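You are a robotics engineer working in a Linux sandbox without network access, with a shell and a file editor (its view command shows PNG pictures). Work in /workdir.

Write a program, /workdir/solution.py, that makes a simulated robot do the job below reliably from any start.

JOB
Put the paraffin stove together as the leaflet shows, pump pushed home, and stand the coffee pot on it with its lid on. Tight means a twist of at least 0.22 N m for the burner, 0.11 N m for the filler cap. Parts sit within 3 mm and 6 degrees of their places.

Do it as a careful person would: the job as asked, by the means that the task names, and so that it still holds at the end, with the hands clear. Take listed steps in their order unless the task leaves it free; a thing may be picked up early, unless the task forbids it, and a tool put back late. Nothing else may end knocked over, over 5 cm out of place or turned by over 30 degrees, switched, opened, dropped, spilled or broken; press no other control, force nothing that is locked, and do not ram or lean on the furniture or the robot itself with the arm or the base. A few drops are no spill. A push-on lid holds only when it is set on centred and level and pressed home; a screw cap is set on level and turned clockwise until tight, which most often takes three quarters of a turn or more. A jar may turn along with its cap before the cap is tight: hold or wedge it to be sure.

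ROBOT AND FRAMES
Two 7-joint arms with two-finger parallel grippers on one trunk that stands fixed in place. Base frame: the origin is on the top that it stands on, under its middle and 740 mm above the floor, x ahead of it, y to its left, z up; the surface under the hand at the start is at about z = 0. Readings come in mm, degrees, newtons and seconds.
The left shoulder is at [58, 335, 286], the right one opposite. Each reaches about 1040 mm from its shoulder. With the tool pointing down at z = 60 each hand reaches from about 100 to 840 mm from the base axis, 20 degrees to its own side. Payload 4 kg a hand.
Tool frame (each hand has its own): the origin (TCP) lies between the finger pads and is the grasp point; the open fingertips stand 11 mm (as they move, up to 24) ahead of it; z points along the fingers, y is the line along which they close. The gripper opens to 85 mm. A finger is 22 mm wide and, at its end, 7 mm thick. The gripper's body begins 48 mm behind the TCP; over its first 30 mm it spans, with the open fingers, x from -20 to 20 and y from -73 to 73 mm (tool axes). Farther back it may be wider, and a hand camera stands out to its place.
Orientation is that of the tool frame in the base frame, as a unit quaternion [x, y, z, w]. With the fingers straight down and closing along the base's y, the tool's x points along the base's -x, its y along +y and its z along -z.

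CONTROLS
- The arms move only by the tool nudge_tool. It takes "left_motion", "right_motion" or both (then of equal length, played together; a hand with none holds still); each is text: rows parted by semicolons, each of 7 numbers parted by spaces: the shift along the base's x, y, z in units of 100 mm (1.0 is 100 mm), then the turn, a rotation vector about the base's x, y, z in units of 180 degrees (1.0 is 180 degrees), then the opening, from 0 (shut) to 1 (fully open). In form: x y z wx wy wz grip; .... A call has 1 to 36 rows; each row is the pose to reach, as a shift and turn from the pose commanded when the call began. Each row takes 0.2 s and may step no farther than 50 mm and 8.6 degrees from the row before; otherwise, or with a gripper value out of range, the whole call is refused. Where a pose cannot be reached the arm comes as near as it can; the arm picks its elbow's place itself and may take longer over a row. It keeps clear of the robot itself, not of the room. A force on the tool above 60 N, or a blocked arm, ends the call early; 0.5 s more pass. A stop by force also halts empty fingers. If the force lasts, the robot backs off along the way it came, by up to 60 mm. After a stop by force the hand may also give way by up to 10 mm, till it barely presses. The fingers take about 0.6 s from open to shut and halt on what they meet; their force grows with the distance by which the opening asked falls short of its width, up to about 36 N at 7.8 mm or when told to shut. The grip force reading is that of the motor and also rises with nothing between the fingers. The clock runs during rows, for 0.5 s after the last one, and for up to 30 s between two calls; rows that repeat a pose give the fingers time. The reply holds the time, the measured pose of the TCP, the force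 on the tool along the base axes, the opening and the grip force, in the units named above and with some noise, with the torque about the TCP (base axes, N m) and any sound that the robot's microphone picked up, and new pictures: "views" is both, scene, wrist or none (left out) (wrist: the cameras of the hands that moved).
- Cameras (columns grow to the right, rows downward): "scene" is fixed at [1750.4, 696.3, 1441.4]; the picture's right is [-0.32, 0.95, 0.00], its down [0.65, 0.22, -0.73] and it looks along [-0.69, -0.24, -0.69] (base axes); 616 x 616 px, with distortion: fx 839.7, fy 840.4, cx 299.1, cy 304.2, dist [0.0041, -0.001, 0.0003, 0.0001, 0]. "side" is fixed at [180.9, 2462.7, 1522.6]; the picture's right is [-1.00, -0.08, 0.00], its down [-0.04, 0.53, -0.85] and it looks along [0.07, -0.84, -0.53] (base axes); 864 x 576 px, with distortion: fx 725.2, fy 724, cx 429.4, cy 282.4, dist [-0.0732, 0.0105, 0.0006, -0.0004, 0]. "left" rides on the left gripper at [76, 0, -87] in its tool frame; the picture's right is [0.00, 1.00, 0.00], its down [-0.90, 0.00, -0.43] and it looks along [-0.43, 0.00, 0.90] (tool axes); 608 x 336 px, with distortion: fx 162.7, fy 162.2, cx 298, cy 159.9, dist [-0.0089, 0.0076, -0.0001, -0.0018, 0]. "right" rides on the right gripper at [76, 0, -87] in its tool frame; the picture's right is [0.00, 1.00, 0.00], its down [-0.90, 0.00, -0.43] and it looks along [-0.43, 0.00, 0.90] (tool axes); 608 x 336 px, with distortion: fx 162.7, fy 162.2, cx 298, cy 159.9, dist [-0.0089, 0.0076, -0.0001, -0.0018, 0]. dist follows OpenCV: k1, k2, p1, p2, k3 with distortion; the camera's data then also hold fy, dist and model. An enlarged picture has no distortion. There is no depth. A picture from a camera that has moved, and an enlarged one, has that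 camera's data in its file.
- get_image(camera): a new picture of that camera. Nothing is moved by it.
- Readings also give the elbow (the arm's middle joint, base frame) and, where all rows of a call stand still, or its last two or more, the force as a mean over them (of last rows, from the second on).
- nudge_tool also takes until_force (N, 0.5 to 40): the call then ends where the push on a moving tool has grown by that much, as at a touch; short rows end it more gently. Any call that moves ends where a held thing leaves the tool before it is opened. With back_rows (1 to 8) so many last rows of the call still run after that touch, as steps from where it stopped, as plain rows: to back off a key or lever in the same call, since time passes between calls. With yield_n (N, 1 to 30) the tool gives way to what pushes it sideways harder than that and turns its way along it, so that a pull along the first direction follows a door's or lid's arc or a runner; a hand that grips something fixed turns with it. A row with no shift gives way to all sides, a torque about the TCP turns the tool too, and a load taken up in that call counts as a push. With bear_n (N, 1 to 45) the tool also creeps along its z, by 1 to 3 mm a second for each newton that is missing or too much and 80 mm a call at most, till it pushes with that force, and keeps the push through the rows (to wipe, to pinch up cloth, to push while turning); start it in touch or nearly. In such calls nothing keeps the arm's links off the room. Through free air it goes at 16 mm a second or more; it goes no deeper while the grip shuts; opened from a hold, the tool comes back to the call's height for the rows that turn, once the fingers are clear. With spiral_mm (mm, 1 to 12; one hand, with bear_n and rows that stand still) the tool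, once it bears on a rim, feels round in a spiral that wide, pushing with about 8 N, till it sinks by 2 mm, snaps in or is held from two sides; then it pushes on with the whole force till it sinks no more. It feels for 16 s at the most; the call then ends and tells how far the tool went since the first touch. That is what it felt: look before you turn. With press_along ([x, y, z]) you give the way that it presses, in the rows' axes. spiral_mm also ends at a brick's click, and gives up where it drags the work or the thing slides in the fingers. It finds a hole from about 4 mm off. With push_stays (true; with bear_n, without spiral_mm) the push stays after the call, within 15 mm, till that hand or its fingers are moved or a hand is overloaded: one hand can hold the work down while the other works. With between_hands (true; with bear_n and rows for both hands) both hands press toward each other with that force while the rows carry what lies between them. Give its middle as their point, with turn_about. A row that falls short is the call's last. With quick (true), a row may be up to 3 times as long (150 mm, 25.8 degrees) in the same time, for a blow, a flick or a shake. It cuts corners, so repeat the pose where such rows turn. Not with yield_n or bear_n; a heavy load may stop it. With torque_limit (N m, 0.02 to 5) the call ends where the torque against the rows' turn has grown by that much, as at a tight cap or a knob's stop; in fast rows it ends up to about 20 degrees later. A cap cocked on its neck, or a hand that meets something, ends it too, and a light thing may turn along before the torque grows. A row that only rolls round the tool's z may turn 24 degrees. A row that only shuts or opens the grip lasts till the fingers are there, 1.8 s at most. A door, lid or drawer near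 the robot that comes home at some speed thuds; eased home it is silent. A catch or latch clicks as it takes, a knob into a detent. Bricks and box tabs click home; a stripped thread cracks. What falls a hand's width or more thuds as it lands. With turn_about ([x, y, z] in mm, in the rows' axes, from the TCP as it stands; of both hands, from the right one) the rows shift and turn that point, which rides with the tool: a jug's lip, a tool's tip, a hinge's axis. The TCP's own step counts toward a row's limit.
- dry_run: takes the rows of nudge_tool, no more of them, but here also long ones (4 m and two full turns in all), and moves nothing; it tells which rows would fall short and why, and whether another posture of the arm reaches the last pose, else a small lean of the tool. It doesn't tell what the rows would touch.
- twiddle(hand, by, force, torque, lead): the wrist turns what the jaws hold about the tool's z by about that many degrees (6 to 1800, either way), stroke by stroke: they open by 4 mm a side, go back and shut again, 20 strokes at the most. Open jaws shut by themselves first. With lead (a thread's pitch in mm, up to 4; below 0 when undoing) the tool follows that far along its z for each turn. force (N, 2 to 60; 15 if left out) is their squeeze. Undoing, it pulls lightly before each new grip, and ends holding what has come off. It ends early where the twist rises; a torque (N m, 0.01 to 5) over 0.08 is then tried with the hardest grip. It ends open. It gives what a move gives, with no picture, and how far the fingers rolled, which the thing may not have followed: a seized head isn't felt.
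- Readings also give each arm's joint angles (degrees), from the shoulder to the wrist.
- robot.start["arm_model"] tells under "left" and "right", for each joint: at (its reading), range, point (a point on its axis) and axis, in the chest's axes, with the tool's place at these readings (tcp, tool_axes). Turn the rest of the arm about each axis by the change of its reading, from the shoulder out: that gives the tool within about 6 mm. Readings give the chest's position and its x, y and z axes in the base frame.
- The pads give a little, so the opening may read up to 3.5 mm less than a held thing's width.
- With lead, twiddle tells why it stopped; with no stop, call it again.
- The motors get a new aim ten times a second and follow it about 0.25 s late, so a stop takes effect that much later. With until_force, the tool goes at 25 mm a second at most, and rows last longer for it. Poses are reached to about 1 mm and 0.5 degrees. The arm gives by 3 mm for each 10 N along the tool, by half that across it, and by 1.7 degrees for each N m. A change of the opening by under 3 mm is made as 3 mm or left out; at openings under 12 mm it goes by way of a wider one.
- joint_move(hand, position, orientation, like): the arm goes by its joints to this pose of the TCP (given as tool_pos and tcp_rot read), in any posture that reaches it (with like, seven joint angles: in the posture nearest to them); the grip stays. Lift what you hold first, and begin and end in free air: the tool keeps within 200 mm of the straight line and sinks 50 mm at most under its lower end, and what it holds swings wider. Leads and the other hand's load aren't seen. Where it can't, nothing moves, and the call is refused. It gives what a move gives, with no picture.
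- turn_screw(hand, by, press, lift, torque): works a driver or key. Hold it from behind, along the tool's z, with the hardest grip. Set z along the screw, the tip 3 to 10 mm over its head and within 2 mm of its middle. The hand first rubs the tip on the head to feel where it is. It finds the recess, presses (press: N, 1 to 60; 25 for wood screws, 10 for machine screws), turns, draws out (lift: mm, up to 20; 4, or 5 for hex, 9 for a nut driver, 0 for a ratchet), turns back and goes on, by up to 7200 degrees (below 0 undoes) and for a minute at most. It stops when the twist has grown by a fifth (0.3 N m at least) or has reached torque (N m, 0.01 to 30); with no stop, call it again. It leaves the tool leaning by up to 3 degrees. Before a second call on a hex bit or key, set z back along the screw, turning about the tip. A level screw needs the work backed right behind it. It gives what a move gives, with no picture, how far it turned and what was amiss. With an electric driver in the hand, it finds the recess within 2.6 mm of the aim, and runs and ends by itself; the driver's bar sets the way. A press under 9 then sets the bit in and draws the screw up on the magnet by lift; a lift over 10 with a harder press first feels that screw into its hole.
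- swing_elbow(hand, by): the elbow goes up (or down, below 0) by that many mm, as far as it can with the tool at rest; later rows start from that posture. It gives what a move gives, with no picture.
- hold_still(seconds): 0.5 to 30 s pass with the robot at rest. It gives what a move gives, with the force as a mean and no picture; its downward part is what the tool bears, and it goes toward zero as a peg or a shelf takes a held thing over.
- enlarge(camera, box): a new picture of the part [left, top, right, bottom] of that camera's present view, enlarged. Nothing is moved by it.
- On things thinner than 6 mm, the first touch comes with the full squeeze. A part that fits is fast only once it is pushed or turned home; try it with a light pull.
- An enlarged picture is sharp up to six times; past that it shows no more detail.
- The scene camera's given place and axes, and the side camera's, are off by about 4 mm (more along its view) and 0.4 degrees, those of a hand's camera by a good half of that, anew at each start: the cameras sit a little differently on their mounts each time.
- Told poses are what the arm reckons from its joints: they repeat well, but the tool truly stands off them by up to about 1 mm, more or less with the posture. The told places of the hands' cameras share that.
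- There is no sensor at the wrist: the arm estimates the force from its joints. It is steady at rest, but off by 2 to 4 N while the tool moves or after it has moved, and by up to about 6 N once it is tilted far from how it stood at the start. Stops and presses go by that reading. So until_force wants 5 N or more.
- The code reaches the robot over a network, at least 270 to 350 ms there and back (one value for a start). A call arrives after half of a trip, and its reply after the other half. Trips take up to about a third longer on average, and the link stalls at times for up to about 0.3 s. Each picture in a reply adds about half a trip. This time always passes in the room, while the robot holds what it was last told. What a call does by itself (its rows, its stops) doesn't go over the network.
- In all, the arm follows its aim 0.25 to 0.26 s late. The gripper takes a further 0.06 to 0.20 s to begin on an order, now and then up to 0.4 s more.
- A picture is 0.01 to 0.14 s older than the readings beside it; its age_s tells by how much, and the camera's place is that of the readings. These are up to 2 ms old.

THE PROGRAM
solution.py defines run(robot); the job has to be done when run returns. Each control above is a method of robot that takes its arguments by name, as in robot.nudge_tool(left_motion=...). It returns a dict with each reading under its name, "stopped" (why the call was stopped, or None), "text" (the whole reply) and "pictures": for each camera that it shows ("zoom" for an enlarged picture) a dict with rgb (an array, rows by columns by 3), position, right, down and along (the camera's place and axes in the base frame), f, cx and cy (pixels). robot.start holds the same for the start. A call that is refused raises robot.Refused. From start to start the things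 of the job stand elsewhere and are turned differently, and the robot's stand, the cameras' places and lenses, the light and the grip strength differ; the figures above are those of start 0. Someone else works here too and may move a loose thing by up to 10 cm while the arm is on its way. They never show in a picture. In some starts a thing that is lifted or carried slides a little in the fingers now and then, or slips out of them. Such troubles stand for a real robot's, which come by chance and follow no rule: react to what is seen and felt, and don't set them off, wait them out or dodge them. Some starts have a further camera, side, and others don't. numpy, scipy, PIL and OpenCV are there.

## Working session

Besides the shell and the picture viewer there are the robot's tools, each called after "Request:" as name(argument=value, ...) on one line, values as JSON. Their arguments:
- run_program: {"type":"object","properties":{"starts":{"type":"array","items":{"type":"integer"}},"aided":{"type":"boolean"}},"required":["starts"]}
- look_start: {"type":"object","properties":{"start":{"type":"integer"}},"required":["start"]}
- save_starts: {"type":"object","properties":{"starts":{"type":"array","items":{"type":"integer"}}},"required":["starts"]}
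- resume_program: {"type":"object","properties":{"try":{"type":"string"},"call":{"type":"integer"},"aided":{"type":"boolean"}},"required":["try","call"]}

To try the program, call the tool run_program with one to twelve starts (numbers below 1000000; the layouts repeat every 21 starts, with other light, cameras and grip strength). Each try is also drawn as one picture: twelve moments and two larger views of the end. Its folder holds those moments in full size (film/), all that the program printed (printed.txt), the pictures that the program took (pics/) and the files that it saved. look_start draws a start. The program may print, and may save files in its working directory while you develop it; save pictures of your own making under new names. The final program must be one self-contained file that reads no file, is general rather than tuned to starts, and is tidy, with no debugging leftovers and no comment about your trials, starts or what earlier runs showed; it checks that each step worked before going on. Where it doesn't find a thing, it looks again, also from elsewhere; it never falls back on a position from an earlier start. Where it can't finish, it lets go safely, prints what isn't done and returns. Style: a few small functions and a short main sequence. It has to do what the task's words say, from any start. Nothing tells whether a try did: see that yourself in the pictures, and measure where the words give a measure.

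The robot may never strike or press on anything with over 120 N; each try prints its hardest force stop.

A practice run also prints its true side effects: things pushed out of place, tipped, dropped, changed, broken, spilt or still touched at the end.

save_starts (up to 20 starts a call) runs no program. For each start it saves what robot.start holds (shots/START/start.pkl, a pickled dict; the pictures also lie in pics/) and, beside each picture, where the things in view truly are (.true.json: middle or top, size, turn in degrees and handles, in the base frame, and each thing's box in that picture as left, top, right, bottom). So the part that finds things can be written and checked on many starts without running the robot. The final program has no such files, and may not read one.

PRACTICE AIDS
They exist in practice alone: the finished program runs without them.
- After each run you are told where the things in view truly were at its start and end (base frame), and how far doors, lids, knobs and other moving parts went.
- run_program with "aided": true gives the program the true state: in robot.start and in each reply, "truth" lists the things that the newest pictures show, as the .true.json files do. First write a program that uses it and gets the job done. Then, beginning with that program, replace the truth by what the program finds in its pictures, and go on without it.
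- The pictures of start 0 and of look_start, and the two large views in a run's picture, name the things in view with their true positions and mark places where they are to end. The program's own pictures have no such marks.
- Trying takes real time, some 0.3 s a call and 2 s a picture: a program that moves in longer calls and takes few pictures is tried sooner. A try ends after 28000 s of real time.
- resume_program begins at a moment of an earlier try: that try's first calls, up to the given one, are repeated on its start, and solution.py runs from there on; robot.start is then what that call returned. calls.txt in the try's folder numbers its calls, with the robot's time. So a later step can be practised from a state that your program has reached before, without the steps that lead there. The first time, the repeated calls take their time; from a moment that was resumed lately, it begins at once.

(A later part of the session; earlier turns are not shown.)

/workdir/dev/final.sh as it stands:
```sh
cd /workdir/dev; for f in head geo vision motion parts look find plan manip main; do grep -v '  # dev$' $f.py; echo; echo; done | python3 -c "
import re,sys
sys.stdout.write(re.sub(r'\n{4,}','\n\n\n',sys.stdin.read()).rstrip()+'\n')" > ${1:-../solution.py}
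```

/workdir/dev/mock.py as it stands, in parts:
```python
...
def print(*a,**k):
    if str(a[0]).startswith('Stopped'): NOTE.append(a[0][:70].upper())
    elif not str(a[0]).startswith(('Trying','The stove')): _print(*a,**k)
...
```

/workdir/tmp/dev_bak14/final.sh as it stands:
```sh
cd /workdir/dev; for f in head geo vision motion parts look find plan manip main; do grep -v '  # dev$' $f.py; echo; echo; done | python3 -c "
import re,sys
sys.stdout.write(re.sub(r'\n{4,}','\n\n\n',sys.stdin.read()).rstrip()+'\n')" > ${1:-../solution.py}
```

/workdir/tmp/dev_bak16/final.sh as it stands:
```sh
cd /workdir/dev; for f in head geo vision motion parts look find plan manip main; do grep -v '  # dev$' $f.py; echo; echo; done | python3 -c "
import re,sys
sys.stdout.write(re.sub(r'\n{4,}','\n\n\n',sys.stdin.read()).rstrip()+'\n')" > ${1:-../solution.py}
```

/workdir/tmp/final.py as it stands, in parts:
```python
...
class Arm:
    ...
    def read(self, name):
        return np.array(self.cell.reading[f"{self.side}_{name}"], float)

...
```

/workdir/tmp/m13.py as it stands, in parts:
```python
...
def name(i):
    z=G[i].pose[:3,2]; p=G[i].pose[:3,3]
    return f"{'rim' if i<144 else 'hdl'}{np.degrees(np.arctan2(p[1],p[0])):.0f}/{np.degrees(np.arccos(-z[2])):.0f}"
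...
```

```bash
cd /workdir; cat > tmp/undef.py <<'EOF'
import ast, sys, builtins, symtable
src=open(sys.argv[1]).read()
top=symtable.symtable(src,'f','exec')
glob={s.get_name() for s in top.get_symbols() if s.is_assigned() or s.is_imported() or s.is_namespace()}
used=set()
def walk(t):
    for s in t.get_symbols():
        if s.is_referenced() and (s.is_global() or t is top):
            used.add(s.get_name())
            if s.get_name() not in glob and not hasattr(builtins,s.get_name()): print('UNDEF',t.get_name(),s.get_name())
        if t is not top and t.get_type()=='function' and s.is_local() and not s.is_referenced() and not s.get_name().startswith(('_','.')):
            ch=[c for c in t.get_children()]
            def usedin(c): return any(x.get_name()==s.get_name() and x.is_free() for x in c.get_symbols()) or any(usedin(d) for d in c.get_children())
            if not any(usedin(c) for c in ch): print('unused local',t.get_name(),s.get_name())
    for c in t.get_children(): walk(c)
walk(top)
print('unused globals',glob-used)
tree=ast.parse(src)
attrs={n.attr for n in ast.walk(tree) if isinstance(n,ast.Attribute) and isinstance(n.ctx,ast.Load)}
for c in tree.body:
    if isinstance(c,ast.ClassDef):
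        for f in c.body:
            if isinstance(f,ast.FunctionDef) and f.name not in attrs and not f.name.startswith('__'): print('unused method',c.name,f.name)
st={n.attr for n in ast.walk(tree) if isinstance(n,ast.Attribute) and isinstance(n.ctx,ast.Store)}
print('stored, never read',st-attrs)
EOF
python3 tmp/undef.py tmp/final.py; for f in vision look find plan manip main motion geo parts; do diff <(grep -v '  # dev$' tmp/dev_bak16/$f.py) <(grep -v '  # dev$' dev/$f.py); done | head -330
```

```text
unused local grid step
unused local turns axis
unused local lathe a
unused local box y0
unused local box y1
unused local box z0
unused local box z1
unused local plate thickness
unused local __init__ up
unused local joined other
unused local carrying pose
unused local edge_maps across
unused local edge_maps strength
unused local edge_maps disc
unused local hand_spheres tip
unused local spheres elbow
unused local spheres wrist
unused local sweep steps
unused local play here
unused local obstacles ignored
unused local turned_shape sides
unused local among_things thing
unused local ranked tolerance
unused local plausible eye
unused local look_closely rolls
unused local pot_grasps rim
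unused local dearer extra
unused local dearer pose
unused local reaching tools
unused local way_costs weight
unused local seat_costs hold_cost
unused local pick_costs pose
unused local pick_costs obstacles
unused local fit_costs thing
unused local fit_costs step
unused local fit_costs grasps
unused local choose sharing
unused local choose_push gain
unused local push_home step
unused local screw axis
unused local screw start
unused local lean_in way
unused globals {'run', '_'}
stored, never read set()
26c26
<         """A mask of the pixels that lie inside the picture's border and away from the pieces that are to be overlooked."""
---
>         """A mask of the pixels inside the picture's border and away from the pieces that are to be overlooked."""
137c137,138
<     maps = np.array([cv2.dilate(strength * np.maximum(0, -np.cos(across - k * np.pi / 4)) ** 3, disc) for k in range(8)], np.float32)
---
>     suited = [np.maximum(0, -np.cos(across - k * np.pi / 4)) ** 3 for k in range(8)]
>     maps = np.array([cv2.dilate(strength * share, disc) for share in suited], np.float32)
145c146,149
<     near = np.flatnonzero(view.within(view.project(middles), -shape.radius * view.f / max(30, view.pose[2, 3] - middles[0, 2])))
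---
>     margin = -shape.radius * view.f / max(30, view.pose[2, 3] - middles[0, 2])
>     near = np.flatnonzero(view.within(view.project(middles), margin))
>     if not len(near):
>         return scores
150c154
<     for group in np.split(order, np.flatnonzero(np.diff(keys[order])) + 1) if len(near) else ():
---
>     for group in np.split(order, np.flatnonzero(np.diff(keys[order])) + 1):
158c162,163
<             u, v = (np.clip(np.rint(view.f * w + float(c)), 0, int(n) - 1).astype(int) for w, c, n in zip((u, v), view.centre, view.size))
---
>             u, v = (np.clip(np.rint(view.f * w + float(centre)), 0, int(size) - 1).astype(int)
>                     for w, centre, size in zip((u, v), view.centre, view.size))
12c12,13
<         others = [t for t in cell.things if t is not thing and not t.lost and view.within(view.project(t.corners), -30).any()]
---
>         others = [t for t in cell.things if t is not thing and not t.lost]
>         others = [t for t in others if view.within(view.project(t.corners), -30).any()]
39c40,41
<     score = locate(cell, thing, views, guess, product(grid(14, 14), turns(Z, 12 * turnable, 2)), spread, frame(thing.middle))
---
>     moves = product(grid(14, 14), turns(Z, 12 * turnable, 2))
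>     score = locate(cell, thing, views, guess, moves, spread, frame(thing.middle))
45c47,48
<     """Finds how the held thing has slid and turned between the pads; the first view is the hand's own. Gives whether it is seen."""
---
>     """Finds how the held thing has slid and turned between the pads; the first view is the hand's own.
>     Gives whether it is seen."""
68c71,72
<     for hand.mount[:] in grid(4, 4, step=4):
---
>     for start in grid(4, 4, step=4):
>         hand.mount[:] = start
80c84,85
<     if other.duty != "watching" and not other.go_see(point, 260, 55, (), [thing, base], unit(np.cross(Z, hand.pose[:3, 1])), busy):
---
>     across = unit(np.cross(Z, hand.pose[:3, 1]))
>     if other.duty != "watching" and not other.go_see(point, 260, 55, (), [thing, base], across, busy):
89c94,95
<             refine(base.shape, base.pose, among_things(cell, base, pair), np.zeros(6), reach, mount=pair[0].mount, play=play)
---
>             refine(base.shape, base.pose, among_things(cell, base, pair), np.zeros(6), reach,
>                    mount=pair[0].mount, play=play)
25c25,26
<                 lookouts.append([hand.picture()] + hand.mosaic(ground[norm((ground - eye)[:, :2], axis=1) < 0.9 * eye[2]]))
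---
>                 below = ground[norm((ground - eye)[:, :2], axis=1) < 0.9 * eye[2]]
>                 lookouts.append([hand.picture()] + hand.mosaic(below))
48a50,60
> def known_pieces(cell, with_rim):
>     """Pieces of the known things on which nothing else can lie and, with_rim, of the table's edge."""
>     things = [t for t in cell.things if not t.lost and t.kind not in ("ring", "pump rest")]
>     pieces = [apply(t.pose, piece) for t in things for piece in t.shape.pieces]
>     if with_rim:
>         rim = apply(cell.table, oblong(-700, 700, -440, 440, 0))
>         for a, b in zip(rim, np.roll(rim, 1, 0)):
>             pieces += list(np.linspace([a, (29 * a + b) / 30], [(a + 29 * b) / 30, b], 30))
>     return pieces
> 
> 
52c64,67
<     places = cell.table @ grid(700, 440, step=slack) if cell.table is not None else shift(300) @ grid(600, 600, step=slack)
---
>     if cell.table is None:
>         places = shift(300) @ grid(600, 600, step=slack)
>     else:
>         places = cell.table @ grid(700, 440, step=slack)
54,57c69
<     known = [apply(t.pose, piece) for t in cell.things if not t.lost and t.kind not in ("ring", "pump rest") for piece in t.shape.pieces]
<     if cell.table is not None and shape.radius < 200:
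<         rim = apply(cell.table, oblong(-700, 700, -440, 440, 0))
<         known += [piece for a, b in zip(rim, np.roll(rim, 1, 0)) for piece in np.linspace([a, (29 * a + b) / 30], [(a + 29 * b) / 30, b], 30)]
---
>     known = known_pieces(cell, with_rim=cell.table is not None and shape.radius < 200)
95c107,108
<     borrowed = cKDTree(np.vstack([apply(t.pose, t.shape.points) for t in others])).query(apply(pose, thing.shape.points))[0] < 4
---
>     their_edges = cKDTree(np.vstack([apply(t.pose, t.shape.points) for t in others]))
>     borrowed = their_edges.query(apply(pose, thing.shape.points))[0] < 4
101c114,115
<     """The score and the pose of the thing's best fit near the guess; a leg's straight post suits many edges, and counts for less."""
---
>     """The score and the pose of the thing's best fit near the guess.
>     A leg's straight post suits many edges, and counts for less."""
124c138,139
<         poses = sorted((pose for pose in poses if plausible(cell, thing, pose)), key=lambda pose: -evidence(shape, pose, shown))
---
>         poses = [pose for pose in poses if plausible(cell, thing, pose)]
>         poses.sort(key=lambda pose: -evidence(shape, pose, shown))
129c144,145
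<         fit = bettered(home_in(shape, pose @ spin, shown) for pose in (guess, guess @ shape.flip) for spin in SPINS[::24 if shape.symmetric else 6])
---
>         spins = SPINS[::24 if shape.symmetric else 6]
>         fit = bettered(home_in(shape, pose @ spin, shown) for pose in (guess, guess @ shape.flip) for spin in spins)
134c150,151
<         fit = bettered(fitted(twin) for pose in (fit[1], fit[1] @ shape.flip) for twin in search(shape, pose @ rolls, shown, 3, 3))
---
>         twins = [twin for pose in (fit[1], fit[1] @ shape.flip) for twin in search(shape, pose @ rolls, shown, 3, 3)]
>         fit = bettered(map(fitted, twins))
150,151c167,170
<     """Finds the table and the leaflet, which faces the robot; the wall stands behind the table's edge on the leaflet's side."""
<     for cell.table in detect(cell, SHAPES["table"], [np.eye(4)], [pictures])[:1]:
---
>     """Finds the table and the leaflet, which faces the robot.
>     The wall stands behind the table's edge on the leaflet's side."""
>     cell.table = next(iter(detect(cell, SHAPES["table"], [np.eye(4)], [pictures])), None)
>     if cell.table is not None:
180c199,200
<     """Looks where a thing last was, then nearby, then all over the table from other lookouts each time, until nothing is lost."""
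---
>     """Looks where a thing last was, then nearby, then all over the table from other lookouts each time,
>     until nothing is lost."""
4c4
< # What a hand does with a part, and how bad that is for each grasp: it fits it, sets it on a spot, or hands it over to another plan.
---
> # What a hand does with a part (fits it, sets it on a spot, or hands it over to another plan), and each grasp's cost.
8c8,9
< MEETINGS = product(shift(420, 0, 330) @ grid(y=80, step=80), product(product(SPINS, turns(Y, 75, 15)), SPINS @ turn(Y, 90)))
---
> MEETINGS = product(shift(420, 0, 330) @ grid(y=80, step=80),
>                    product(product(SPINS, turns(Y, 75, 15)), SPINS @ turn(Y, 90)))
31c32,33
<     return [g._replace(pose=g.pose @ turn(Z, angle), cost=g.cost / 4) for g in pinches(10.6, places, range(0, 61, 12)) for angle in (0, 180)]
---
>     grasps = pinches(10.6, places, range(0, 61, 12))
>     return [g._replace(pose=pose, cost=g.cost / 4) for g in grasps for pose in both_ways(g.pose)]
35,36c37,40
<     """By the rim, whose curve is the thicker to the fingers the more they lean; from the side by the handle, at worst by the spout."""
<     rim = [turn(Z, angle) @ shift(43, 0, 82) @ turn(Y, -20) @ turn(Z, 90) for angle in (60, 90, 120, 150, 210, 240, 270, 300)]
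---
>     """By the rim, whose curve is the thicker to the fingers the more they lean;
>     from the side by the handle, at worst by the spout."""
>     angles = (60, 90, 120, 150, 210, 240, 270, 300)
>     rim = both_ways(*(turn(Z, angle) @ shift(43, 0, 82) @ turn(Y, -20) @ turn(Z, 90) for angle in angles))
39,42c43,47
<     grasps = [g._replace(cost=4 * g.cost) for lean in LEANS for g in pinches(4 + abs(lean) / 9, both_ways(*rim), [lean], 25, play=26)]
<     sideways = [g._replace(cost=8) for g in pinches(11, handle, (66, 78), play=20) + pinches(11, handle[::2], (95, 115), play=20)]
<     sideways += [g._replace(cost=30) for g in pinches(13, spout, (70, 95))]
<     return grasps + [g._replace(pose=g.pose @ turn(Z, angle)) for g in sideways for angle in (0, 180)]
---
>     grasps = [g._replace(cost=4 * g.cost)
>               for lean in LEANS for g in pinches(4 + abs(lean) / 9, rim, [lean], 25, play=26)]
>     sideways = pinches(11, handle, (66, 78), play=20) + pinches(11, handle[::2], (95, 115), play=20)
>     sideways = [g._replace(cost=8) for g in sideways] + [g._replace(cost=30) for g in pinches(13, spout, (70, 95))]
>     return grasps + [g._replace(pose=pose) for g in sideways for pose in both_ways(g.pose)]
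67c72,73
<     nut = pinches(20.6, [shift(z=4)], (-110, -90, -70, 70, 90, 110), 6) + pinches(20.6, [shift(z=4)], (-150, 150, 180), 8)
---
>     nut = pinches(20.6, [shift(z=4)], (-110, -90, -70, 70, 90, 110), 6)
>     nut += pinches(20.6, [shift(z=4)], (-150, 150, 180), 8)
77c83
<     """From above or below; one that lies on its side is taken by its lower half, or at a slant that also suits it upright."""
---
>     """From above or below; one on its side is taken by its lower half, or at a slant that also suits it upright."""
81c87,88
<     return either_end(kind, pinches(width, [shift(z=height)], floor=floor)) + dearer(slanting, 3) + [g._replace(cost=6) for g in sideways]
---
>     straight = either_end(kind, pinches(width, [shift(z=height)], floor=floor))
>     return straight + dearer(slanting, 3) + [g._replace(cost=6) for g in sideways]
86c93,94
<     "pump": pinches(19.6, both_ways(shift(z=87) @ turn(Y, -90)), depth=7) + dearer(pinches(13.8, both_ways(shift(z=59) @ turn(Y, -90)), depth=5), 9),
---
>     "pump": (pinches(19.6, both_ways(shift(z=87) @ turn(Y, -90)), depth=7)
>              + dearer(pinches(13.8, both_ways(shift(z=59) @ turn(Y, -90)), depth=5), 9)),
98a107,111
> def cheapest(options):
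>     """Of options that begin with their cost, the best."""
>     return min(options, key=lambda option: option[0], default=(np.inf, None))
> 
> 
109c122,123
<     return reaching(tools) + [frame(part * move) @ tools for part in (0.25, 0.5, 0.75)] + reaching(frame(move) @ tools)[::2]
---
>     under_way = [frame(part * move) @ tools for part in (0.25, 0.5, 0.75)]
>     return reaching(tools) + under_way + reaching(frame(move) @ tools)[::2]
135c149
<     """For each grasp: how bad it is for the step, the tool's pose at the seat, and the other hand's grasp on the tank."""
---
>     """For each grasp: how bad it is for the step, the tool's pose at the seat, and the other hand's hold."""
140,141c154,155
<         poses = reaching(tools) + [frame(step.entry * part * goal[:3, 2]) @ tools for part in (0.5, 1)] + [hover(step, goal) @ tools]
<         return poses + [tools @ turn(Z, angle) for angle in (40, 80, 120) if step.torque]
---
>         poses = reaching(tools) + [frame(step.entry * part * goal[:3, 2]) @ tools for part in (0.5, 1)]
>         return poses + [hover(step, goal) @ tools] + [tools @ turn(Z, angle) for angle in (40, 80, 120) if step.torque]
155c169
<         best = [min(old, (c + hold_cost, tool, hold), key=lambda option: option[0]) for old, c, tool in zip(best, cost, tools)]
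---
>         best = [cheapest([old, (new + hold_cost, tool, hold)]) for old, new, tool in zip(best, cost, tools)]
172c186,187
<     room = cell.obstacles(thing).query(skin @ poses[:, :3, :3].transpose(0, 2, 1) + poses[:, None, :3, 3], distance_upper_bound=70)[0].min(1)
---
>     points = skin @ poses[:, :3, :3].transpose(0, 2, 1) + poses[:, None, :3, 3]
>     room = cell.obstacles(thing).query(points, distance_upper_bound=70)[0].min(1)
175c190,191
<     return poses[np.sort(np.unique(np.c_[poses[:, :2, 3] // 100, poses[:, :2, 0].round(2)], axis=0, return_index=True)[1])][:number]
---
>     _, unlike = np.unique(np.c_[poses[:, :2, 3] // 100, poses[:, :2, 0].round(2)], axis=0, return_index=True)
>     return poses[np.sort(unlike)][:number]
183c199,200
<     return {hand: grasp_costs(hand, thing, pose, GRASPS[thing.kind], lifting, cell.obstacles(thing)) for hand in cell.hands}
---
>     obstacles = cell.obstacles(thing)
>     return {hand: grasp_costs(hand, thing, pose, GRASPS[thing.kind], lifting, obstacles) for hand in cell.hands}
203c220,221
<     gap = (holder.query(spheres[..., :3], distance_upper_bound=80)[0] - spheres[..., 3] * np.where(spheres[..., 3] > 15, 1.3, 1)).min(1)
---
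>     radii = spheres[..., 3] * np.where(spheres[..., 3] > 15, 1.3, 1)
>     gap = (holder.query(spheres[..., :3], distance_upper_bound=80)[0] - radii).min(1)
216c234,235
<         cost = hand.strain(far) + hand.strain(near) + np.abs(far - near).max(1) / 10 + beyond(hand.outward * (poses @ grasp.pose)[:, 1, 2], -0.5, 0.2)
---
>         cost = hand.strain(far) + hand.strain(near) + np.abs(far - near).max(1) / 10
>         cost += beyond(hand.outward * (poses @ grasp.pose)[:, 1, 2], -0.5, 0.2)
224c243
<     cost, grasp, pose = min(options, key=lambda option: option[0])
---
>     cost, grasp, pose = cheapest(options)
234c253,254
<     return (plan, GRASPS[thing.kind][cost.argmin()], first[plan.hand][1][cost.argmin()]) if np.isfinite(cost.min()) else None
---
>     best = cost.argmin()
>     return (plan, GRASPS[thing.kind][best], first[plan.hand][1][best]) if np.isfinite(cost[best]) else None
238c258,259
<     """How to take the thing for the step: straight there if that is handy, else by way of the table or of the other hand; or None."""
---
>     """How to take the thing for the step: straight there if that is handy, else by way of the table or of the
>     other hand; or None."""
274c295,296
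<     """How to draw a heavy thing nearer where it stands too far out to be lifted with ease: hand, grasp, tool and shift, or None."""
---
>     """How to draw a heavy thing nearer where it stands too far out to be lifted with ease:
>     hand, grasp, tool and shift, or None."""
281,288c303,313
<     grasps, options = GRASPS[thing.kind], []
<     if thing.kind in WEIGHTS and remoteness(0) > 3 and min(cost.min() for cost, _ in pick_costs(cell, thing, thing.pose).values()) > 1.5:
<         for move in (move for move in free_slides(cell, thing, 75) if remoteness(move) < remoteness(0) - 2):
<             left = remoteness(move) + prospect(move)
<             for hand in cell.hands:
<                 cost, tools = grasp_costs(hand, thing, thing.pose, grasps, partial(sliding, move), cell.obstacles(thing), False)
<                 options.append((cost.min() + left, (hand, grasps[cost.argmin()], tools[cost.argmin()], move)))
<     cost, slide = min(options, key=lambda option: option[0], default=(np.inf, None))
---
>     if thing.kind not in WEIGHTS or remoteness(0) <= 3:
>         return None
>     if min(cost.min() for cost, _ in pick_costs(cell, thing, thing.pose).values()) <= 1.5:
>         return None
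>     grasps, obstacles, options = GRASPS[thing.kind], cell.obstacles(thing), []
>     for move in (move for move in free_slides(cell, thing, 75) if remoteness(move) < remoteness(0) - 2):
>         onward = remoteness(move) + prospect(move)
>         for hand in cell.hands:
>             cost, tools = grasp_costs(hand, thing, thing.pose, grasps, partial(sliding, move), obstacles, False)
>             options.append((cost.min() + onward, (hand, grasps[cost.argmin()], tools[cost.argmin()], move)))
>     cost, slide = cheapest(options)
296c321,322
<     tools = frame(thing.middle * [1, 1, 0] + behind * way + 8 * Z) @ product(SPINS, turns(Y, 36, 12)) @ DOWN @ shift(z=-fingertip(0))
---
>     tips = frame(thing.middle * [1, 1, 0] + behind * way + 8 * Z)
>     tools = tips @ product(SPINS, turns(Y, 36, 12)) @ DOWN @ shift(z=-fingertip(0))
305c331,332
<     """How to make room round the thing, by pushing it or a part beside it: what to push, hand, tool and shift, or None."""
---
>     """How to make room round the thing, by pushing it or a part beside it:
>     what to push, hand, tool and shift, or None."""
312c339,342
<                 room = others.query(skin + move)[0] if part is thing else np.minimum(others.query(skin)[0], cKDTree(part.skin + move).query(skin)[0])
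---
>                 if part is thing:
>                     room = others.query(skin + move)[0]
>                 else:
>                     room = np.minimum(others.query(skin)[0], cKDTree(part.skin + move).query(skin)[0])
314,315c344,346
<                     options += [(cost + part.weight - gain, (part, hand, tool, move)) for cost, hand, tool in pushes(cell, part, move)]
<     cost, push = min(options, key=lambda option: option[0], default=(np.inf, None))
---
>                     options += [(cost + part.weight - gain, (part, hand, tool, move))
>                                 for cost, hand, tool in pushes(cell, part, move)]
>     cost, push = cheapest(options)
320c351
<     """How awkward the steps that leave little choice of grasp are with the tank where it stands, counted up to the limit."""
---
>     """How awkward the steps that leave little choice of grasp are with the tank where it stands, up to the limit."""
206c206,207
<     """Sets the part on its seat; where it meets an edge, it is tried a little to each side. Gives the tool's pose at the seat."""
---
>     """Sets the part on its seat; where it meets an edge, it is tried a little to each side.
>     Gives the tool's pose at the seat."""
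245c246,247
<         hand.play([shift(z=-0.2 * i) @ axis @ turn(Z, -8 * i) @ inv(axis) @ start for i in range(1, 12)], torque_limit=0.6)
---
>         poses = [shift(z=-0.2 * i) @ axis @ turn(Z, -8 * i) @ inv(axis) @ start for i in range(1, 12)]
>         hand.play(poses, torque_limit=0.6)
253c255
<         height, stops = max(0, height - 0.5), stops + bool(stopped)
---
>         height, stops = max(0, height - 0.5), stops + ("twist" in str(stopped))
318c320,323
<         base.shape = base.shape.carrying(thing.shape, inv(base.pose) @ thing.pose) if step.kind == "leg" else base.shape.joined(thing.shape, step.seat)
---
>         if step.kind == "leg":
>             base.shape = base.shape.carrying(thing.shape, inv(base.pose) @ thing.pose)
>         else:
>             base.shape = base.shape.joined(thing.shape, step.seat)
4,5c4,8
< # It may stop "slack" mm short when it is first set on. A "loose" part has nothing to hold it; it is centred to that many mm.
< Step = namedtuple("Step", "kind base seat entry slack past enter finish holds torque loose", defaults=(2, 2, lower, None, (), 0, 0))
---
> # It may stop "slack" mm short when it is first set on, and is aimed "past" mm beyond. "holds" are the other hand's
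> # grasps on the tank meanwhile. A "loose" part has nothing to hold it in place; it is centred to that many mm.
> Step = namedtuple("Step", "kind base seat entry slack past enter finish holds torque loose",
>                   defaults=(2, 2, lower, None, (), 0, 0))
> ANY_HOLD = socket_holds(*SOCKETS)
8c11
<     Step("filler cap", "tank", FILLER_STUD @ shift(z=78), 10, 7.5, finish=screw, holds=socket_holds(*SOCKETS), torque=0.2),
---
>     Step("filler cap", "tank", FILLER_STUD @ shift(z=78), 10, 7.5, finish=screw, holds=ANY_HOLD, torque=0.2),
10c13
<     Step("burner", "tank", shift(z=93), 11, 8, finish=screw, holds=socket_holds(*SOCKETS), torque=0.35),
```

```bash
cd /workdir; (OMP_NUM_THREADS=1 timeout 500 python3 dev/mock.py 19 2>&1 | tail -5)
```

```text
19 47s 256 T7.2 |pum L2.7 |fil R3.5 |spi L0.5 |bur L7.8 |sma R1.4 |lar R0.7 |leg R4.3 |leg R1.7 |leg R0.9 |rin L0.6 |pot R0.7 |lid L0.4
```

```bash
cd /workdir; sh dev/final.sh; cmp solution.py tmp/final.py && python3 -c "
import importlib.util,time
t=time.time(); s=importlib.util.spec_from_file_location('s','solution.py'); m=importlib.util.module_from_spec(s); s.loader.exec_module(m); print('loads',round(time.time()-t,1))"; cp solution.py tmp/solution_039.py; tail -3 tmp/mon.txt; df -h /workdir | tail -1; free -m
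```

```text
loads 1.0
15740  0.5      537 /process_api --firecracker-init --addr 0.0.0.0:2024 --max-ws-buffer-size 32768 --block-local-connections --log-vsock-port 5002 --c
 5036  0.0        1 bash /dev/fd/3
/dev/vda        252G   16G   66G  20% /
               total        used        free      shared  buff/cache   available
Mem:            3984         468        3266          13         545        3516
Swap:              0           0           0
```

Request:
run_program(starts=[317,318,320,321,322,325,326,329,330])

```text
start 317: the program ran to its end; ended at 2419 s after 981 calls; force stops 0; side effects: none; picture: runs/039_start317/film.png
truly, at the start (base frame, mm): stove tank middle [567.0, 167.0, 52.0], turned 159.0 degrees; pump plunger middle [706.0, 330.0, 20.0], turned 156.0 degrees; spirit cup middle [277.0, 362.0, 7.0], turned -116.0 degrees; small burner cap middle [691.0, 517.0, 10.0], turned -154.0 degrees; large burner cap middle [507.0, 357.0, 14.0], turned -104.0 degrees; stove leg middle [294.0, 245.0, 99.0], turned -42.0 degrees; stove leg middle [261.0, 208.0, 99.0], turned -42.0 degrees; stove leg middle [227.0, 170.0, 99.0], turned -42.0 degrees; pot ring middle [195.0, -97.0, 5.0], turned -18.0 degrees; copper coffee pot middle [672.0, 658.0, 46.0], turned 59.0 degrees; coffee pot lid middle [545.0, 491.0, 21.0], turned 120.0 degrees; filler cap middle [266.0, 68.0, 9.0], turned -48.0 degrees; burner middle [160.0, 84.0, 20.0], turned -41.0 degrees; stove leaflet middle [360.0, 670.0, 133.0], turned 37.0 degrees; burner peg middle [361.0, 71.0, 12.0], turned 45.0 degrees; leg stand middle [265.0, 204.0, 23.0], turned 48.0 degrees
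truly, at the end (base frame, mm): stove tank middle [477.0, 179.0, 52.0], turned 1.0 degrees; pump plunger middle [554.0, 180.0, 38.0], turned -89.0 degrees; spirit cup middle [480.0, 179.0, 97.0], turned -114.0 degrees; small burner cap middle [480.0, 179.0, 147.0], turned 12.0 degrees; large burner cap middle [480.0, 179.0, 151.0], turned -121.0 degrees; stove leg middle [512.0, 124.0, 102.0], turned -59.0 degrees; stove leg middle [415.0, 179.0, 102.0], turned -179.0 degrees; stove leg middle [511.0, 235.0, 102.0], turned 61.0 degrees; pot ring middle [480.0, 180.0, 181.0], turned 56.0 degrees; copper coffee pot middle [481.0, 179.0, 232.0], turned 1.0 degrees; coffee pot lid middle [481.0, 180.0, 287.0], turned -179.0 degrees; filler cap middle [456.0, 133.0, 87.0], turned 163.0 degrees; burner middle [479.0, 179.0, 122.0], turned 141.0 degrees
Trying again: the pot is not where it was.
Trying again: the ring is not seen in the middle of its place.
The stove is put together and the pot stands on it with its lid on.

start 318: the program ran to its end; ended at 2066 s after 788 calls; force stops 0; side effects: none; picture: runs/039_start318/film.png
truly, at the start (base frame, mm): stove tank middle [405.0, 116.0, 52.0], turned 56.0 degrees; pump plunger middle [571.0, 292.0, 20.0], turned 136.0 degrees; spirit cup middle [605.0, 91.0, 7.0], turned 93.0 degrees; small burner cap middle [418.0, 340.0, 10.0], turned -95.0 degrees; large burner cap middle [297.0, 333.0, 14.0], turned 124.0 degrees; stove leg middle [114.0, 182.0, 99.0], turned -38.0 degrees; stove leg middle [83.0, 143.0, 99.0], turned -38.0 degrees; stove leg middle [52.0, 104.0, 99.0], turned -38.0 degrees; pot ring middle [135.0, -187.0, 5.0], turned -132.0 degrees; copper coffee pot middle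 [696.0, 487.0, 46.0], turned 7.0 degrees; coffee pot lid middle [448.0, 433.0, 21.0], turned 30.0 degrees; filler cap middle [6.0, 201.0, 9.0], turned -111.0 degrees; burner middle [153.0, -5.0, 20.0], turned -77.0 degrees; stove leaflet middle [270.0, 541.0, 133.0], turned 50.0 degrees; burner peg middle [290.0, 0.0, 12.0], turned 45.0 degrees; leg stand middle [88.0, 140.0, 23.0], turned 52.0 degrees
truly, at the end (base frame, mm): stove tank middle [434.0, 80.0, 52.0], turned 0.0 degrees; pump plunger middle [511.0, 79.0, 38.0], turned -90.0 degrees; spirit cup middle [437.0, 80.0, 97.0], turned 153.0 degrees; small burner cap middle [437.0, 79.0, 147.0], turned -51.0 degrees; large burner cap middle [437.0, 80.0, 151.0], turned -22.0 degrees; stove leg middle [469.0, 24.0, 102.0], turned -60.0 degrees; stove leg middle [373.0, 81.0, 102.0], turned 180.0 degrees; stove leg middle [470.0, 135.0, 102.0], turned 60.0 degrees; pot ring middle [438.0, 80.0, 181.0], turned 106.0 degrees; copper coffee pot middle [437.0, 80.0, 232.0], turned 0.0 degrees; coffee pot lid middle [438.0, 80.0, 287.0], turned 105.0 degrees; filler cap middle [413.0, 34.0, 87.0], turned -136.0 degrees; burner middle [437.0, 80.0, 122.0], turned 5.0 degrees
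The stove is put together and the pot stands on it with its lid on.

start 320: the program ran to its end; ended at 1617 s after 505 calls; force stops 0; side effects: none; picture: runs/039_start320/film.png
truly, at the start (base frame, mm): stove tank middle [373.0, 171.0, 52.0], turned -142.0 degrees; pump plunger middle [206.0, 34.0, 20.0], turned -63.0 degrees; spirit cup middle [426.0, 11.0, 7.0], turned 35.0 degrees; small burner cap middle [80.0, 159.0, 10.0], turned 108.0 degrees; large burner cap middle [185.0, 134.0, 14.0], turned -105.0 degrees; stove leg middle [566.0, 199.0, 99.0], turned 130.0 degrees; stove leg middle [604.0, 231.0, 99.0], turned 130.0 degrees; stove leg middle [643.0, 263.0, 99.0], turned 130.0 degrees; pot ring middle [681.0, 469.0, 5.0], turned -111.0 degrees; copper coffee pot middle [86.0, -143.0, 46.0], turned 139.0 degrees; coffee pot lid middle [238.0, -95.0, 21.0], turned 48.0 degrees; filler cap middle [546.0, 60.0, 9.0], turned 98.0 degrees; burner middle [753.0, 361.0, 20.0], turned -121.0 degrees; burner peg middle [417.0, 354.0, 12.0], turned -135.0 degrees; stove leaflet middle [443.0, -227.0, 133.0], turned -140.0 degrees; pump rest middle [208.0, 34.0, 11.0], turned -154.0 degrees
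truly, at the end (base frame, mm): stove tank middle [375.0, 170.0, 52.0], turned -142.0 degrees; pump plunger middle [314.0, 123.0, 38.0], turned -51.0 degrees; spirit cup middle [374.0, 169.0, 97.0], turned -131.0 degrees; small burner cap middle [124.0, 215.0, 11.0], turned 169.0 degrees; large burner cap middle [185.0, 134.0, 14.0], turned -105.0 degrees; stove leg middle [566.0, 199.0, 99.0], turned 130.0 degrees; stove leg middle [604.0, 231.0, 99.0], turned 130.0 degrees; stove leg middle [641.0, 261.0, 99.0], turned 130.0 degrees; pot ring middle [681.0, 469.0, 5.0], turned -111.0 degrees; copper coffee pot middle [86.0, -143.0, 46.0], turned 139.0 degrees; coffee pot lid middle [238.0, -95.0, 21.0], turned 48.0 degrees; filler cap middle [364.0, 219.0, 87.0], turned -178.0 degrees; burner middle [373.0, 168.0, 122.0], turned -98.0 degrees
Trying again: the small cap slipped out of the fingers.
Trying again: the small cap lies the other way round.
Trying again: the small cap lies the other way round.
Trying again: the small cap lies the other way round.
Trying again: the small cap lies the other way round.
Trying again: the small cap lies the other way round.
Trying again: the small cap lies the other way round.
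Trying again: the small cap lies the other way round.
Trying again: the small cap lies the other way round.
Trying again: the small cap lies the other way round.
Trying again: the small cap lies the other way round.
Trying again: the small cap lies the other way round.
Trying again: the small cap lies the other way round.
Trying again: the small cap lies the other way round.
Trying again: the small cap lies the other way round.
Stopped: 15 tries failed. Not fitted: small cap, large cap, leg, leg, leg, ring, pot, lid.

start 321: the program ran to its end; ended at 1962 s after 765 calls; force stops 0; side effects: none; picture: runs/039_start321/film.png
truly, at the start (base frame, mm): stove tank middle [432.0, 141.0, 52.0], turned 143.0 degrees; pump plunger middle [97.0, 87.0, 20.0], turned -73.0 degrees; spirit cup middle [280.0, 80.0, 7.0], turned -147.0 degrees; small burner cap middle [157.0, 29.0, 10.0], turned 173.0 degrees; large burner cap middle [166.0, 240.0, 14.0], turned 50.0 degrees; stove leg middle [624.0, 224.0, 99.0], turned 164.0 degrees; stove leg middle [637.0, 273.0, 99.0], turned 164.0 degrees; stove leg middle [651.0, 321.0, 99.0], turned 164.0 degrees; pot ring middle [538.0, 510.0, 5.0], turned 86.0 degrees; copper coffee pot middle [145.0, -145.0, 46.0], turned -61.0 degrees; coffee pot lid middle [282.0, -68.0, 21.0], turned -131.0 degrees; filler cap middle [231.0, 342.0, 9.0], turned 48.0 degrees; burner middle [291.0, 312.0, 20.0], turned 174.0 degrees; burner peg middle [417.0, 354.0, 12.0], turned -135.0 degrees; stove leaflet middle [498.0, -194.0, 133.0], turned -137.0 degrees; leg stand middle [632.0, 274.0, 23.0], turned -106.0 degrees
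truly, at the end (base frame, mm): stove tank middle [434.0, 140.0, 52.0], turned 142.0 degrees; pump plunger middle [373.0, 187.0, 38.0], turned 52.0 degrees; spirit cup middle [432.0, 142.0, 97.0], turned -156.0 degrees; small burner cap middle [431.0, 142.0, 147.0], turned 121.0 degrees; large burner cap middle [432.0, 142.0, 151.0], turned -153.0 degrees; stove leg middle [440.0, 205.0, 102.0], turned 82.0 degrees; stove leg middle [483.0, 102.0, 102.0], turned -38.0 degrees; stove leg middle [372.0, 118.0, 102.0], turned -158.0 degrees; pot ring middle [433.0, 142.0, 181.0], turned -116.0 degrees; copper coffee pot middle [431.0, 141.0, 232.0], turned 142.0 degrees; coffee pot lid middle [432.0, 142.0, 287.0], turned -108.0 degrees; filler cap middle [479.0, 163.0, 87.0], turned -107.0 degrees; burner middle [432.0, 142.0, 122.0], turned -85.0 degrees
Trying again: the ring is not seen in the middle of its place.
The stove is put together and the pot stands on it with its lid on.

start 322: the program ran to its end; ended at 2087 s after 839 calls; force stops 0; side effects: none; picture: runs/039_start322/film.png
truly, at the start (base frame, mm): stove tank middle [376.0, 35.0, 52.0], turned -1.0 degrees; pump plunger middle [176.0, -182.0, 20.0], turned 31.0 degrees; spirit cup middle [202.0, -58.0, 7.0], turned 49.0 degrees; small burner cap middle [375.0, -110.0, 10.0], turned -164.0 degrees; large burner cap middle [159.0, 117.0, 14.0], turned 35.0 degrees; stove leg middle [485.0, 251.0, 99.0], turned -149.0 degrees; stove leg middle [459.0, 293.0, 99.0], turned -149.0 degrees; stove leg middle [433.0, 336.0, 99.0], turned -149.0 degrees; pot ring middle [343.0, 561.0, 5.0], turned -151.0 degrees; copper coffee pot middle [451.0, -338.0, 46.0], turned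 104.0 degrees; coffee pot lid middle [488.0, -142.0, 21.0], turned 65.0 degrees; filler cap middle [219.0, 168.0, 9.0], turned 162.0 degrees; burner middle [201.0, 418.0, 20.0], turned 122.0 degrees; stove leaflet middle [684.0, -111.0, 133.0], turned -90.0 degrees; leg stand middle [454.0, 290.0, 23.0], turned -59.0 degrees; burner peg middle [245.0, 245.0, 12.0], turned -90.0 degrees
truly, at the end (base frame, mm): stove tank middle [375.0, 35.0, 52.0], turned -1.0 degrees; pump plunger middle [453.0, 34.0, 38.0], turned 90.0 degrees; spirit cup middle [378.0, 36.0, 97.0], turned -58.0 degrees; small burner cap middle [378.0, 35.0, 147.0], turned -122.0 degrees; large burner cap middle [378.0, 35.0, 151.0], turned 31.0 degrees; stove leg middle [409.0, -21.0, 102.0], turned -61.0 degrees; stove leg middle [314.0, 37.0, 102.0], turned 179.0 degrees; stove leg middle [411.0, 90.0, 102.0], turned 59.0 degrees; pot ring middle [378.0, 35.0, 181.0], turned 28.0 degrees; copper coffee pot middle [379.0, 35.0, 232.0], turned -1.0 degrees; coffee pot lid middle [379.0, 34.0, 287.0], turned 170.0 degrees; filler cap middle [353.0, -10.0, 87.0], turned -87.0 degrees; burner middle [378.0, 35.0, 122.0], turned 96.0 degrees
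Trying again: the leg slipped out of the fingers.
Trying again: the pot is not where it was.
The stove is put together and the pot stands on it with its lid on.

start 325: the program ran to its end; ended at 2793 s after 1050 calls; force stops 0; side effects: none; picture: runs/039_start325/film.png
truly, at the start (base frame, mm): stove tank middle [410.0, 107.0, 52.0], turned -85.0 degrees; pump plunger middle [184.0, -180.0, 20.0], turned 16.0 degrees; spirit cup middle [253.0, 17.0, 7.0], turned -162.0 degrees; small burner cap middle [141.0, -5.0, 10.0], turned -123.0 degrees; large burner cap middle [200.0, -58.0, 14.0], turned -108.0 degrees; stove leg middle [479.0, 295.0, 99.0], turned -157.0 degrees; stove leg middle [459.0, 341.0, 99.0], turned -157.0 degrees; stove leg middle [439.0, 387.0, 99.0], turned -157.0 degrees; pot ring middle [231.0, 432.0, 5.0], turned -37.0 degrees; copper coffee pot middle [311.0, -362.0, 46.0], turned 90.0 degrees; coffee pot lid middle [377.0, -109.0, 21.0], turned -33.0 degrees; filler cap middle [282.0, 119.0, 9.0], turned -172.0 degrees; burner middle [232.0, 437.0, 21.0], turned 45.0 degrees; leg stand middle [454.0, 339.0, 23.0], turned -67.0 degrees; burner peg middle [245.0, 245.0, 12.0], turned -90.0 degrees; stove leaflet middle [666.0, -80.0, 133.0], turned -91.0 degrees
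truly, at the end (base frame, mm): stove tank middle [409.0, 105.0, 52.0], turned -86.0 degrees; pump plunger middle [415.0, 28.0, 38.0], turned 4.0 degrees; spirit cup middle [409.0, 103.0, 97.0], turned 5.0 degrees; large burner cap middle [410.0, 102.0, 151.0], turned 70.0 degrees; stove leg middle [356.0, 66.0, 102.0], turned -146.0 degrees; stove leg middle [404.0, 167.0, 102.0], turned 94.0 degrees; stove leg middle [468.0, 75.0, 102.0], turned -26.0 degrees; pot ring middle [410.0, 102.0, 181.0], turned 56.0 degrees; copper coffee pot middle [410.0, 102.0, 232.0], turned -85.0 degrees; coffee pot lid middle [410.0, 102.0, 287.0], turned 62.0 degrees; filler cap middle [362.0, 123.0, 87.0], turned 111.0 degrees; burner middle [410.0, 102.0, 122.0], turned 1.0 degrees
Trying again: the burner is not where it was.
Trying again: the large cap is not where it was.
The stove is put together and the pot stands on it with its lid on.

start 326: the program ran to its end; ended at 2401 s after 923 calls; force stops 0; side effects: none; picture: runs/039_start326/film.png
truly, at the start (base frame, mm): stove tank middle [316.0, 2.0, 52.0], turned -110.0 degrees; pump plunger middle [276.0, -291.0, 20.0], turned -17.0 degrees; spirit cup middle [468.0, -157.0, 7.0], turned -98.0 degrees; small burner cap middle [468.0, -84.0, 10.0], turned -76.0 degrees; large burner cap middle [183.0, -205.0, 14.0], turned -45.0 degrees; stove leg middle [533.0, 116.0, 99.0], turned -157.0 degrees; stove leg middle [513.0, 162.0, 99.0], turned -157.0 degrees; stove leg middle [493.0, 208.0, 99.0], turned -157.0 degrees; pot ring middle [463.0, 440.0, 5.0], turned 139.0 degrees; copper coffee pot middle [311.0, -486.0, 46.0], turned -152.0 degrees; coffee pot lid middle [477.0,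 -260.0, 21.0], turned 94.0 degrees; filler cap middle [154.0, 103.0, 9.0], turned 3.0 degrees; burner middle [296.0, 300.0, 20.0], turned -178.0 degrees; stove leaflet middle [683.0, -245.0, 133.0], turned -93.0 degrees; leg stand middle [508.0, 160.0, 23.0], turned -67.0 degrees; burner peg middle [245.0, 145.0, 12.0], turned -90.0 degrees
truly, at the end (base frame, mm): stove tank middle [314.0, 4.0, 52.0], turned -111.0 degrees; pump plunger middle [287.0, -69.0, 38.0], turned -21.0 degrees; spirit cup middle [313.0, 2.0, 97.0], turned -12.0 degrees; small burner cap middle [313.0, 2.0, 147.0], turned -68.0 degrees; large burner cap middle [313.0, 1.0, 151.0], turned -114.0 degrees; stove leg middle [249.0, -9.0, 102.0], turned -171.0 degrees; stove leg middle [336.0, 61.0, 102.0], turned 69.0 degrees; stove leg middle [354.0, -49.0, 102.0], turned -51.0 degrees; pot ring middle [314.0, 0.0, 181.0], turned -153.0 degrees; copper coffee pot middle [312.0, 1.0, 232.0], turned -110.0 degrees; coffee pot lid middle [313.0, 0.0, 287.0], turned 103.0 degrees; filler cap middle [278.0, 40.0, 87.0], turned 22.0 degrees; burner middle [313.0, 1.0, 122.0], turned -176.0 degrees
Trying again: the burner slipped out of the fingers.
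The stove is put together and the pot stands on it with its lid on.

start 329: the program ran to its end; ended at 2198 s after 860 calls; force stops 0; side effects: none; picture: runs/039_start329/film.png
truly, at the start (base frame, mm): stove tank middle [299.0, 153.0, 52.0], turned -91.0 degrees; pump plunger middle [184.0, -109.0, 20.0], turned -20.0 degrees; spirit cup middle [83.0, 149.0, 7.0], turned -29.0 degrees; small burner cap middle [436.0, 3.0, 10.0], turned 140.0 degrees; large burner cap middle [313.0, -41.0, 14.0], turned 22.0 degrees; stove leg middle [507.0, 209.0, 99.0], turned -158.0 degrees; stove leg middle [489.0, 255.0, 99.0], turned -158.0 degrees; stove leg middle [470.0, 302.0, 99.0], turned -158.0 degrees; pot ring middle [350.0, 550.0, 5.0], turned -13.0 degrees; copper coffee pot middle [257.0, -338.0, 46.0], turned -173.0 degrees; coffee pot lid middle [421.0, -112.0, 21.0], turned -101.0 degrees; filler cap middle [296.0, 335.0, 9.0], turned 80.0 degrees; burner middle [308.0, 586.0, 29.0], turned -49.0 degrees; leg stand middle [483.0, 253.0, 23.0], turned -68.0 degrees; stove leaflet middle [591.0, -169.0, 133.0], turned -89.0 degrees; pump rest middle [186.0, -108.0, 11.0], turned -111.0 degrees
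truly, at the end (base frame, mm): stove tank middle [218.0, 81.0, 52.0], turned -45.0 degrees; pump plunger middle [273.0, 27.0, 38.0], turned -135.0 degrees; spirit cup middle [220.0, 80.0, 97.0], turned 112.0 degrees; small burner cap middle [220.0, 79.0, 147.0], turned 171.0 degrees; large burner cap middle [220.0, 79.0, 151.0], turned 53.0 degrees; stove leg middle [203.0, 17.0, 102.0], turned -105.0 degrees; stove leg middle [173.0, 124.0, 102.0], turned 135.0 degrees; stove leg middle [282.0, 96.0, 102.0], turned 15.0 degrees; pot ring middle [219.0, 80.0, 181.0], turned -117.0 degrees; copper coffee pot middle [219.0, 80.0, 232.0], turned -44.0 degrees; coffee pot lid middle [219.0, 80.0, 287.0], turned -24.0 degrees; filler cap middle [170.0, 64.0, 87.0], turned 116.0 degrees; burner middle [220.0, 80.0, 122.0], turned -95.0 degrees
Trying again: the spirit cup is not where it was.
The stove is put together and the pot stands on it with its lid on.

start 330: the program ran to its end; ended at 2131 s after 790 calls; force stops 0; side effects: none; picture: runs/039_start330/film.png
truly, at the start (base frame, mm): stove tank middle [333.0, 311.0, 52.0], turned -95.0 degrees; pump plunger middle [273.0, 22.0, 20.0], turned -4.0 degrees; spirit cup middle [118.0, 198.0, 7.0], turned 103.0 degrees; small burner cap middle [259.0, 116.0, 10.0], turned -5.0 degrees; large burner cap middle [355.0, 79.0, 14.0], turned 75.0 degrees; stove leg middle [475.0, 469.0, 99.0], turned -179.0 degrees; stove leg middle [474.0, 519.0, 99.0], turned -179.0 degrees; stove leg middle [474.0, 569.0, 99.0], turned -179.0 degrees; pot ring middle [239.0, 634.0, 5.0], turned -83.0 degrees; copper coffee pot middle [425.0, -213.0, 46.0], turned 58.0 degrees; coffee pot lid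 middle [466.0, -14.0, 21.0], turned 136.0 degrees; filler cap middle [375.0, 453.0, 9.0], turned -9.0 degrees; burner middle [468.0, 395.0, 20.0], turned 151.0 degrees; stove leaflet middle [673.0, 120.0, 133.0], turned -93.0 degrees; pump rest middle [274.0, 23.0, 11.0], turned -95.0 degrees; leg stand middle [469.0, 519.0, 23.0], turned -89.0 degrees
truly, at the end (base frame, mm): stove tank middle [384.0, 242.0, 52.0], turned -136.0 degrees; pump plunger middle [328.0, 187.0, 38.0], turned -38.0 degrees; spirit cup middle [382.0, 241.0, 97.0], turned -86.0 degrees; small burner cap middle [381.0, 240.0, 147.0], turned 94.0 degrees; large burner cap middle [382.0, 240.0, 151.0], turned -16.0 degrees; stove leg middle [320.0, 258.0, 102.0], turned 164.0 degrees; stove leg middle [428.0, 285.0, 102.0], turned 44.0 degrees; stove leg middle [397.0, 178.0, 102.0], turned -76.0 degrees; pot ring middle [382.0, 240.0, 181.0], turned -39.0 degrees; copper coffee pot middle [382.0, 241.0, 232.0], turned -136.0 degrees; coffee pot lid middle [382.0, 242.0, 287.0], turned 17.0 degrees; filler cap middle [367.0, 290.0, 87.0], turned -137.0 degrees; burner middle [382.0, 240.0, 122.0], turned 60.0 degrees
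The stove is put together and the pot stands on it with its lid on.
```

```bash
cd /workdir; ls runs/039_start320; ls runs/039_start320/pics | wc -l; ls runs/039_start320/pics | tail -60 | tr '\n' ' '; tail -120 runs/039_start320/calls.txt | cut -c1-170 | head -90
```

```text
calls.txt
film
film.png
pics
printed.txt
solution.py
318
447_zoom.json 447_zoom.png 448_zoom.json 448_zoom.png 449_zoom.json 449_zoom.png 450_zoom.json 450_zoom.png 459_zoom.json 459_zoom.png 462_zoom.json 462_zoom.png 473_zoom.json 473_zoom.png 476_zoom.json 476_zoom.png 479_zoom.json 479_zoom.png 483_zoom.json 483_zoom.png 487_zoom.json 487_zoom.png 491_zoom.json 491_zoom.png 494_zoom.json 494_zoom.png 497_zoom.json 497_zoom.png 501_zoom.json 501_zoom.png 505_zoom.json 505_zoom.png 508_zoom.json 508_zoom.png 512_zoom.json 512_zoom.png 515_zoom.json 515_zoom.png 518_zoom.json 518_zoom.png 522_zoom.json 522_zoom.png 526_zoom.json 526_zoom.png 529_zoom.json 529_zoom.png 533_zoom.json 533_zoom.png 536_zoom.json 536_zoom.png 539_zoom.json 539_zoom.png 543_zoom.json 543_zoom.png 547_zoom.json 547_zoom.png 550_zoom.json 550_zoom.png 554_zoom.json 554_zoom.png 386 1155.6 s nudge_tool
387 1164.0 s twiddle
388 1169.0 s nudge_tool
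389 1170.1 s nudge_tool
390 1171.1 s nudge_tool
391 1184.4 s twiddle
392 1185.9 s nudge_tool
393 1198.0 s twiddle
394 1199.8 s nudge_tool
395 1201.0 s nudge_tool
396 1202.8 s nudge_tool
397 1207.0 s joint_move
398 1211.0 s joint_move
399 1211.3 s enlarge
400 1211.8 s enlarge
401 1212.2 s enlarge
402 1212.7 s enlarge
403 1220.0 s joint_move
404 1223.0 s joint_move
405 1226.2 s joint_move
406 1227.8 s nudge_tool
407 1228.9 s joint_move
408 1232.0 s joint_move
409 1235.0 s joint_move
410 1236.5 s joint_move
411 1236.8 s enlarge
412 1238.6 s nudge_tool
413 1239.6 s nudge_tool
414 1240.0 s enlarge
415 1241.2 s nudge_tool
416 1243.8 s nudge_tool
417 1245.1 s nudge_tool
418 1247.1 s nudge_tool
419 1248.8 s joint_move
420 1251.8 s joint_move
421 1253.3 s nudge_tool
422 1255.1 s nudge_tool
423 1257.2 s joint_move
424 1257.5 s enlarge
425 1265.0 s joint_move
426 1268.2 s joint_move
427 1268.5 s enlarge
428 1273.3 s joint_move
429 1277.6 s joint_move
430 1277.9 s enlarge
431 1304.8 s nudge_tool
432 1307.9 s joint_move
433 1310.9 s joint_move
434 1311.2 s enlarge
435 1313.1 s nudge_tool
436 1314.1 s nudge_tool
437 1314.5 s enlarge
438 1316.6 s nudge_tool
439 1328.5 s nudge_tool
440 1332.5 s joint_move
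441 1332.8 s enlarge
442 1334.9 s nudge_tool
443 1353.2 s joint_move
444 1353.5 s enlarge
445 1355.2 s nudge_tool
446 1356.2 s nudge_tool
447 1356.5 s enlarge
448 1358.7 s nudge_tool
449 1372.3 s nudge_tool
450 1376.3 s joint_move
451 1376.6 s enlarge
452 1378.7 s nudge_tool
453 1398.0 s joint_move
454 1398.4 s enlarge
455 1400.1 s nudge_tool
456 1401.1 s nudge_tool
457 1401.4 s enlarge
458 1403.5 s nudge_tool
459 1417.0 s nudge_tool
460 1420.8 s joint_move
461 1421.2 s enlarge
462 1423.3 s nudge_tool
463 1442.2 s joint_move
464 1442.5 s enlarge
465 1444.2 s nudge_tool
466 1445.4 s nudge_tool
467 1445.7 s enlarge
468 1447.8 s nudge_tool
469 1461.0 s nudge_tool
470 1465.0 s joint_move
471 1465.3 s enlarge
472 1467.5 s nudge_tool
473 1486.7 s joint_move
474 1487.0 s enlarge
475 1489.0 s nudge_tool
```

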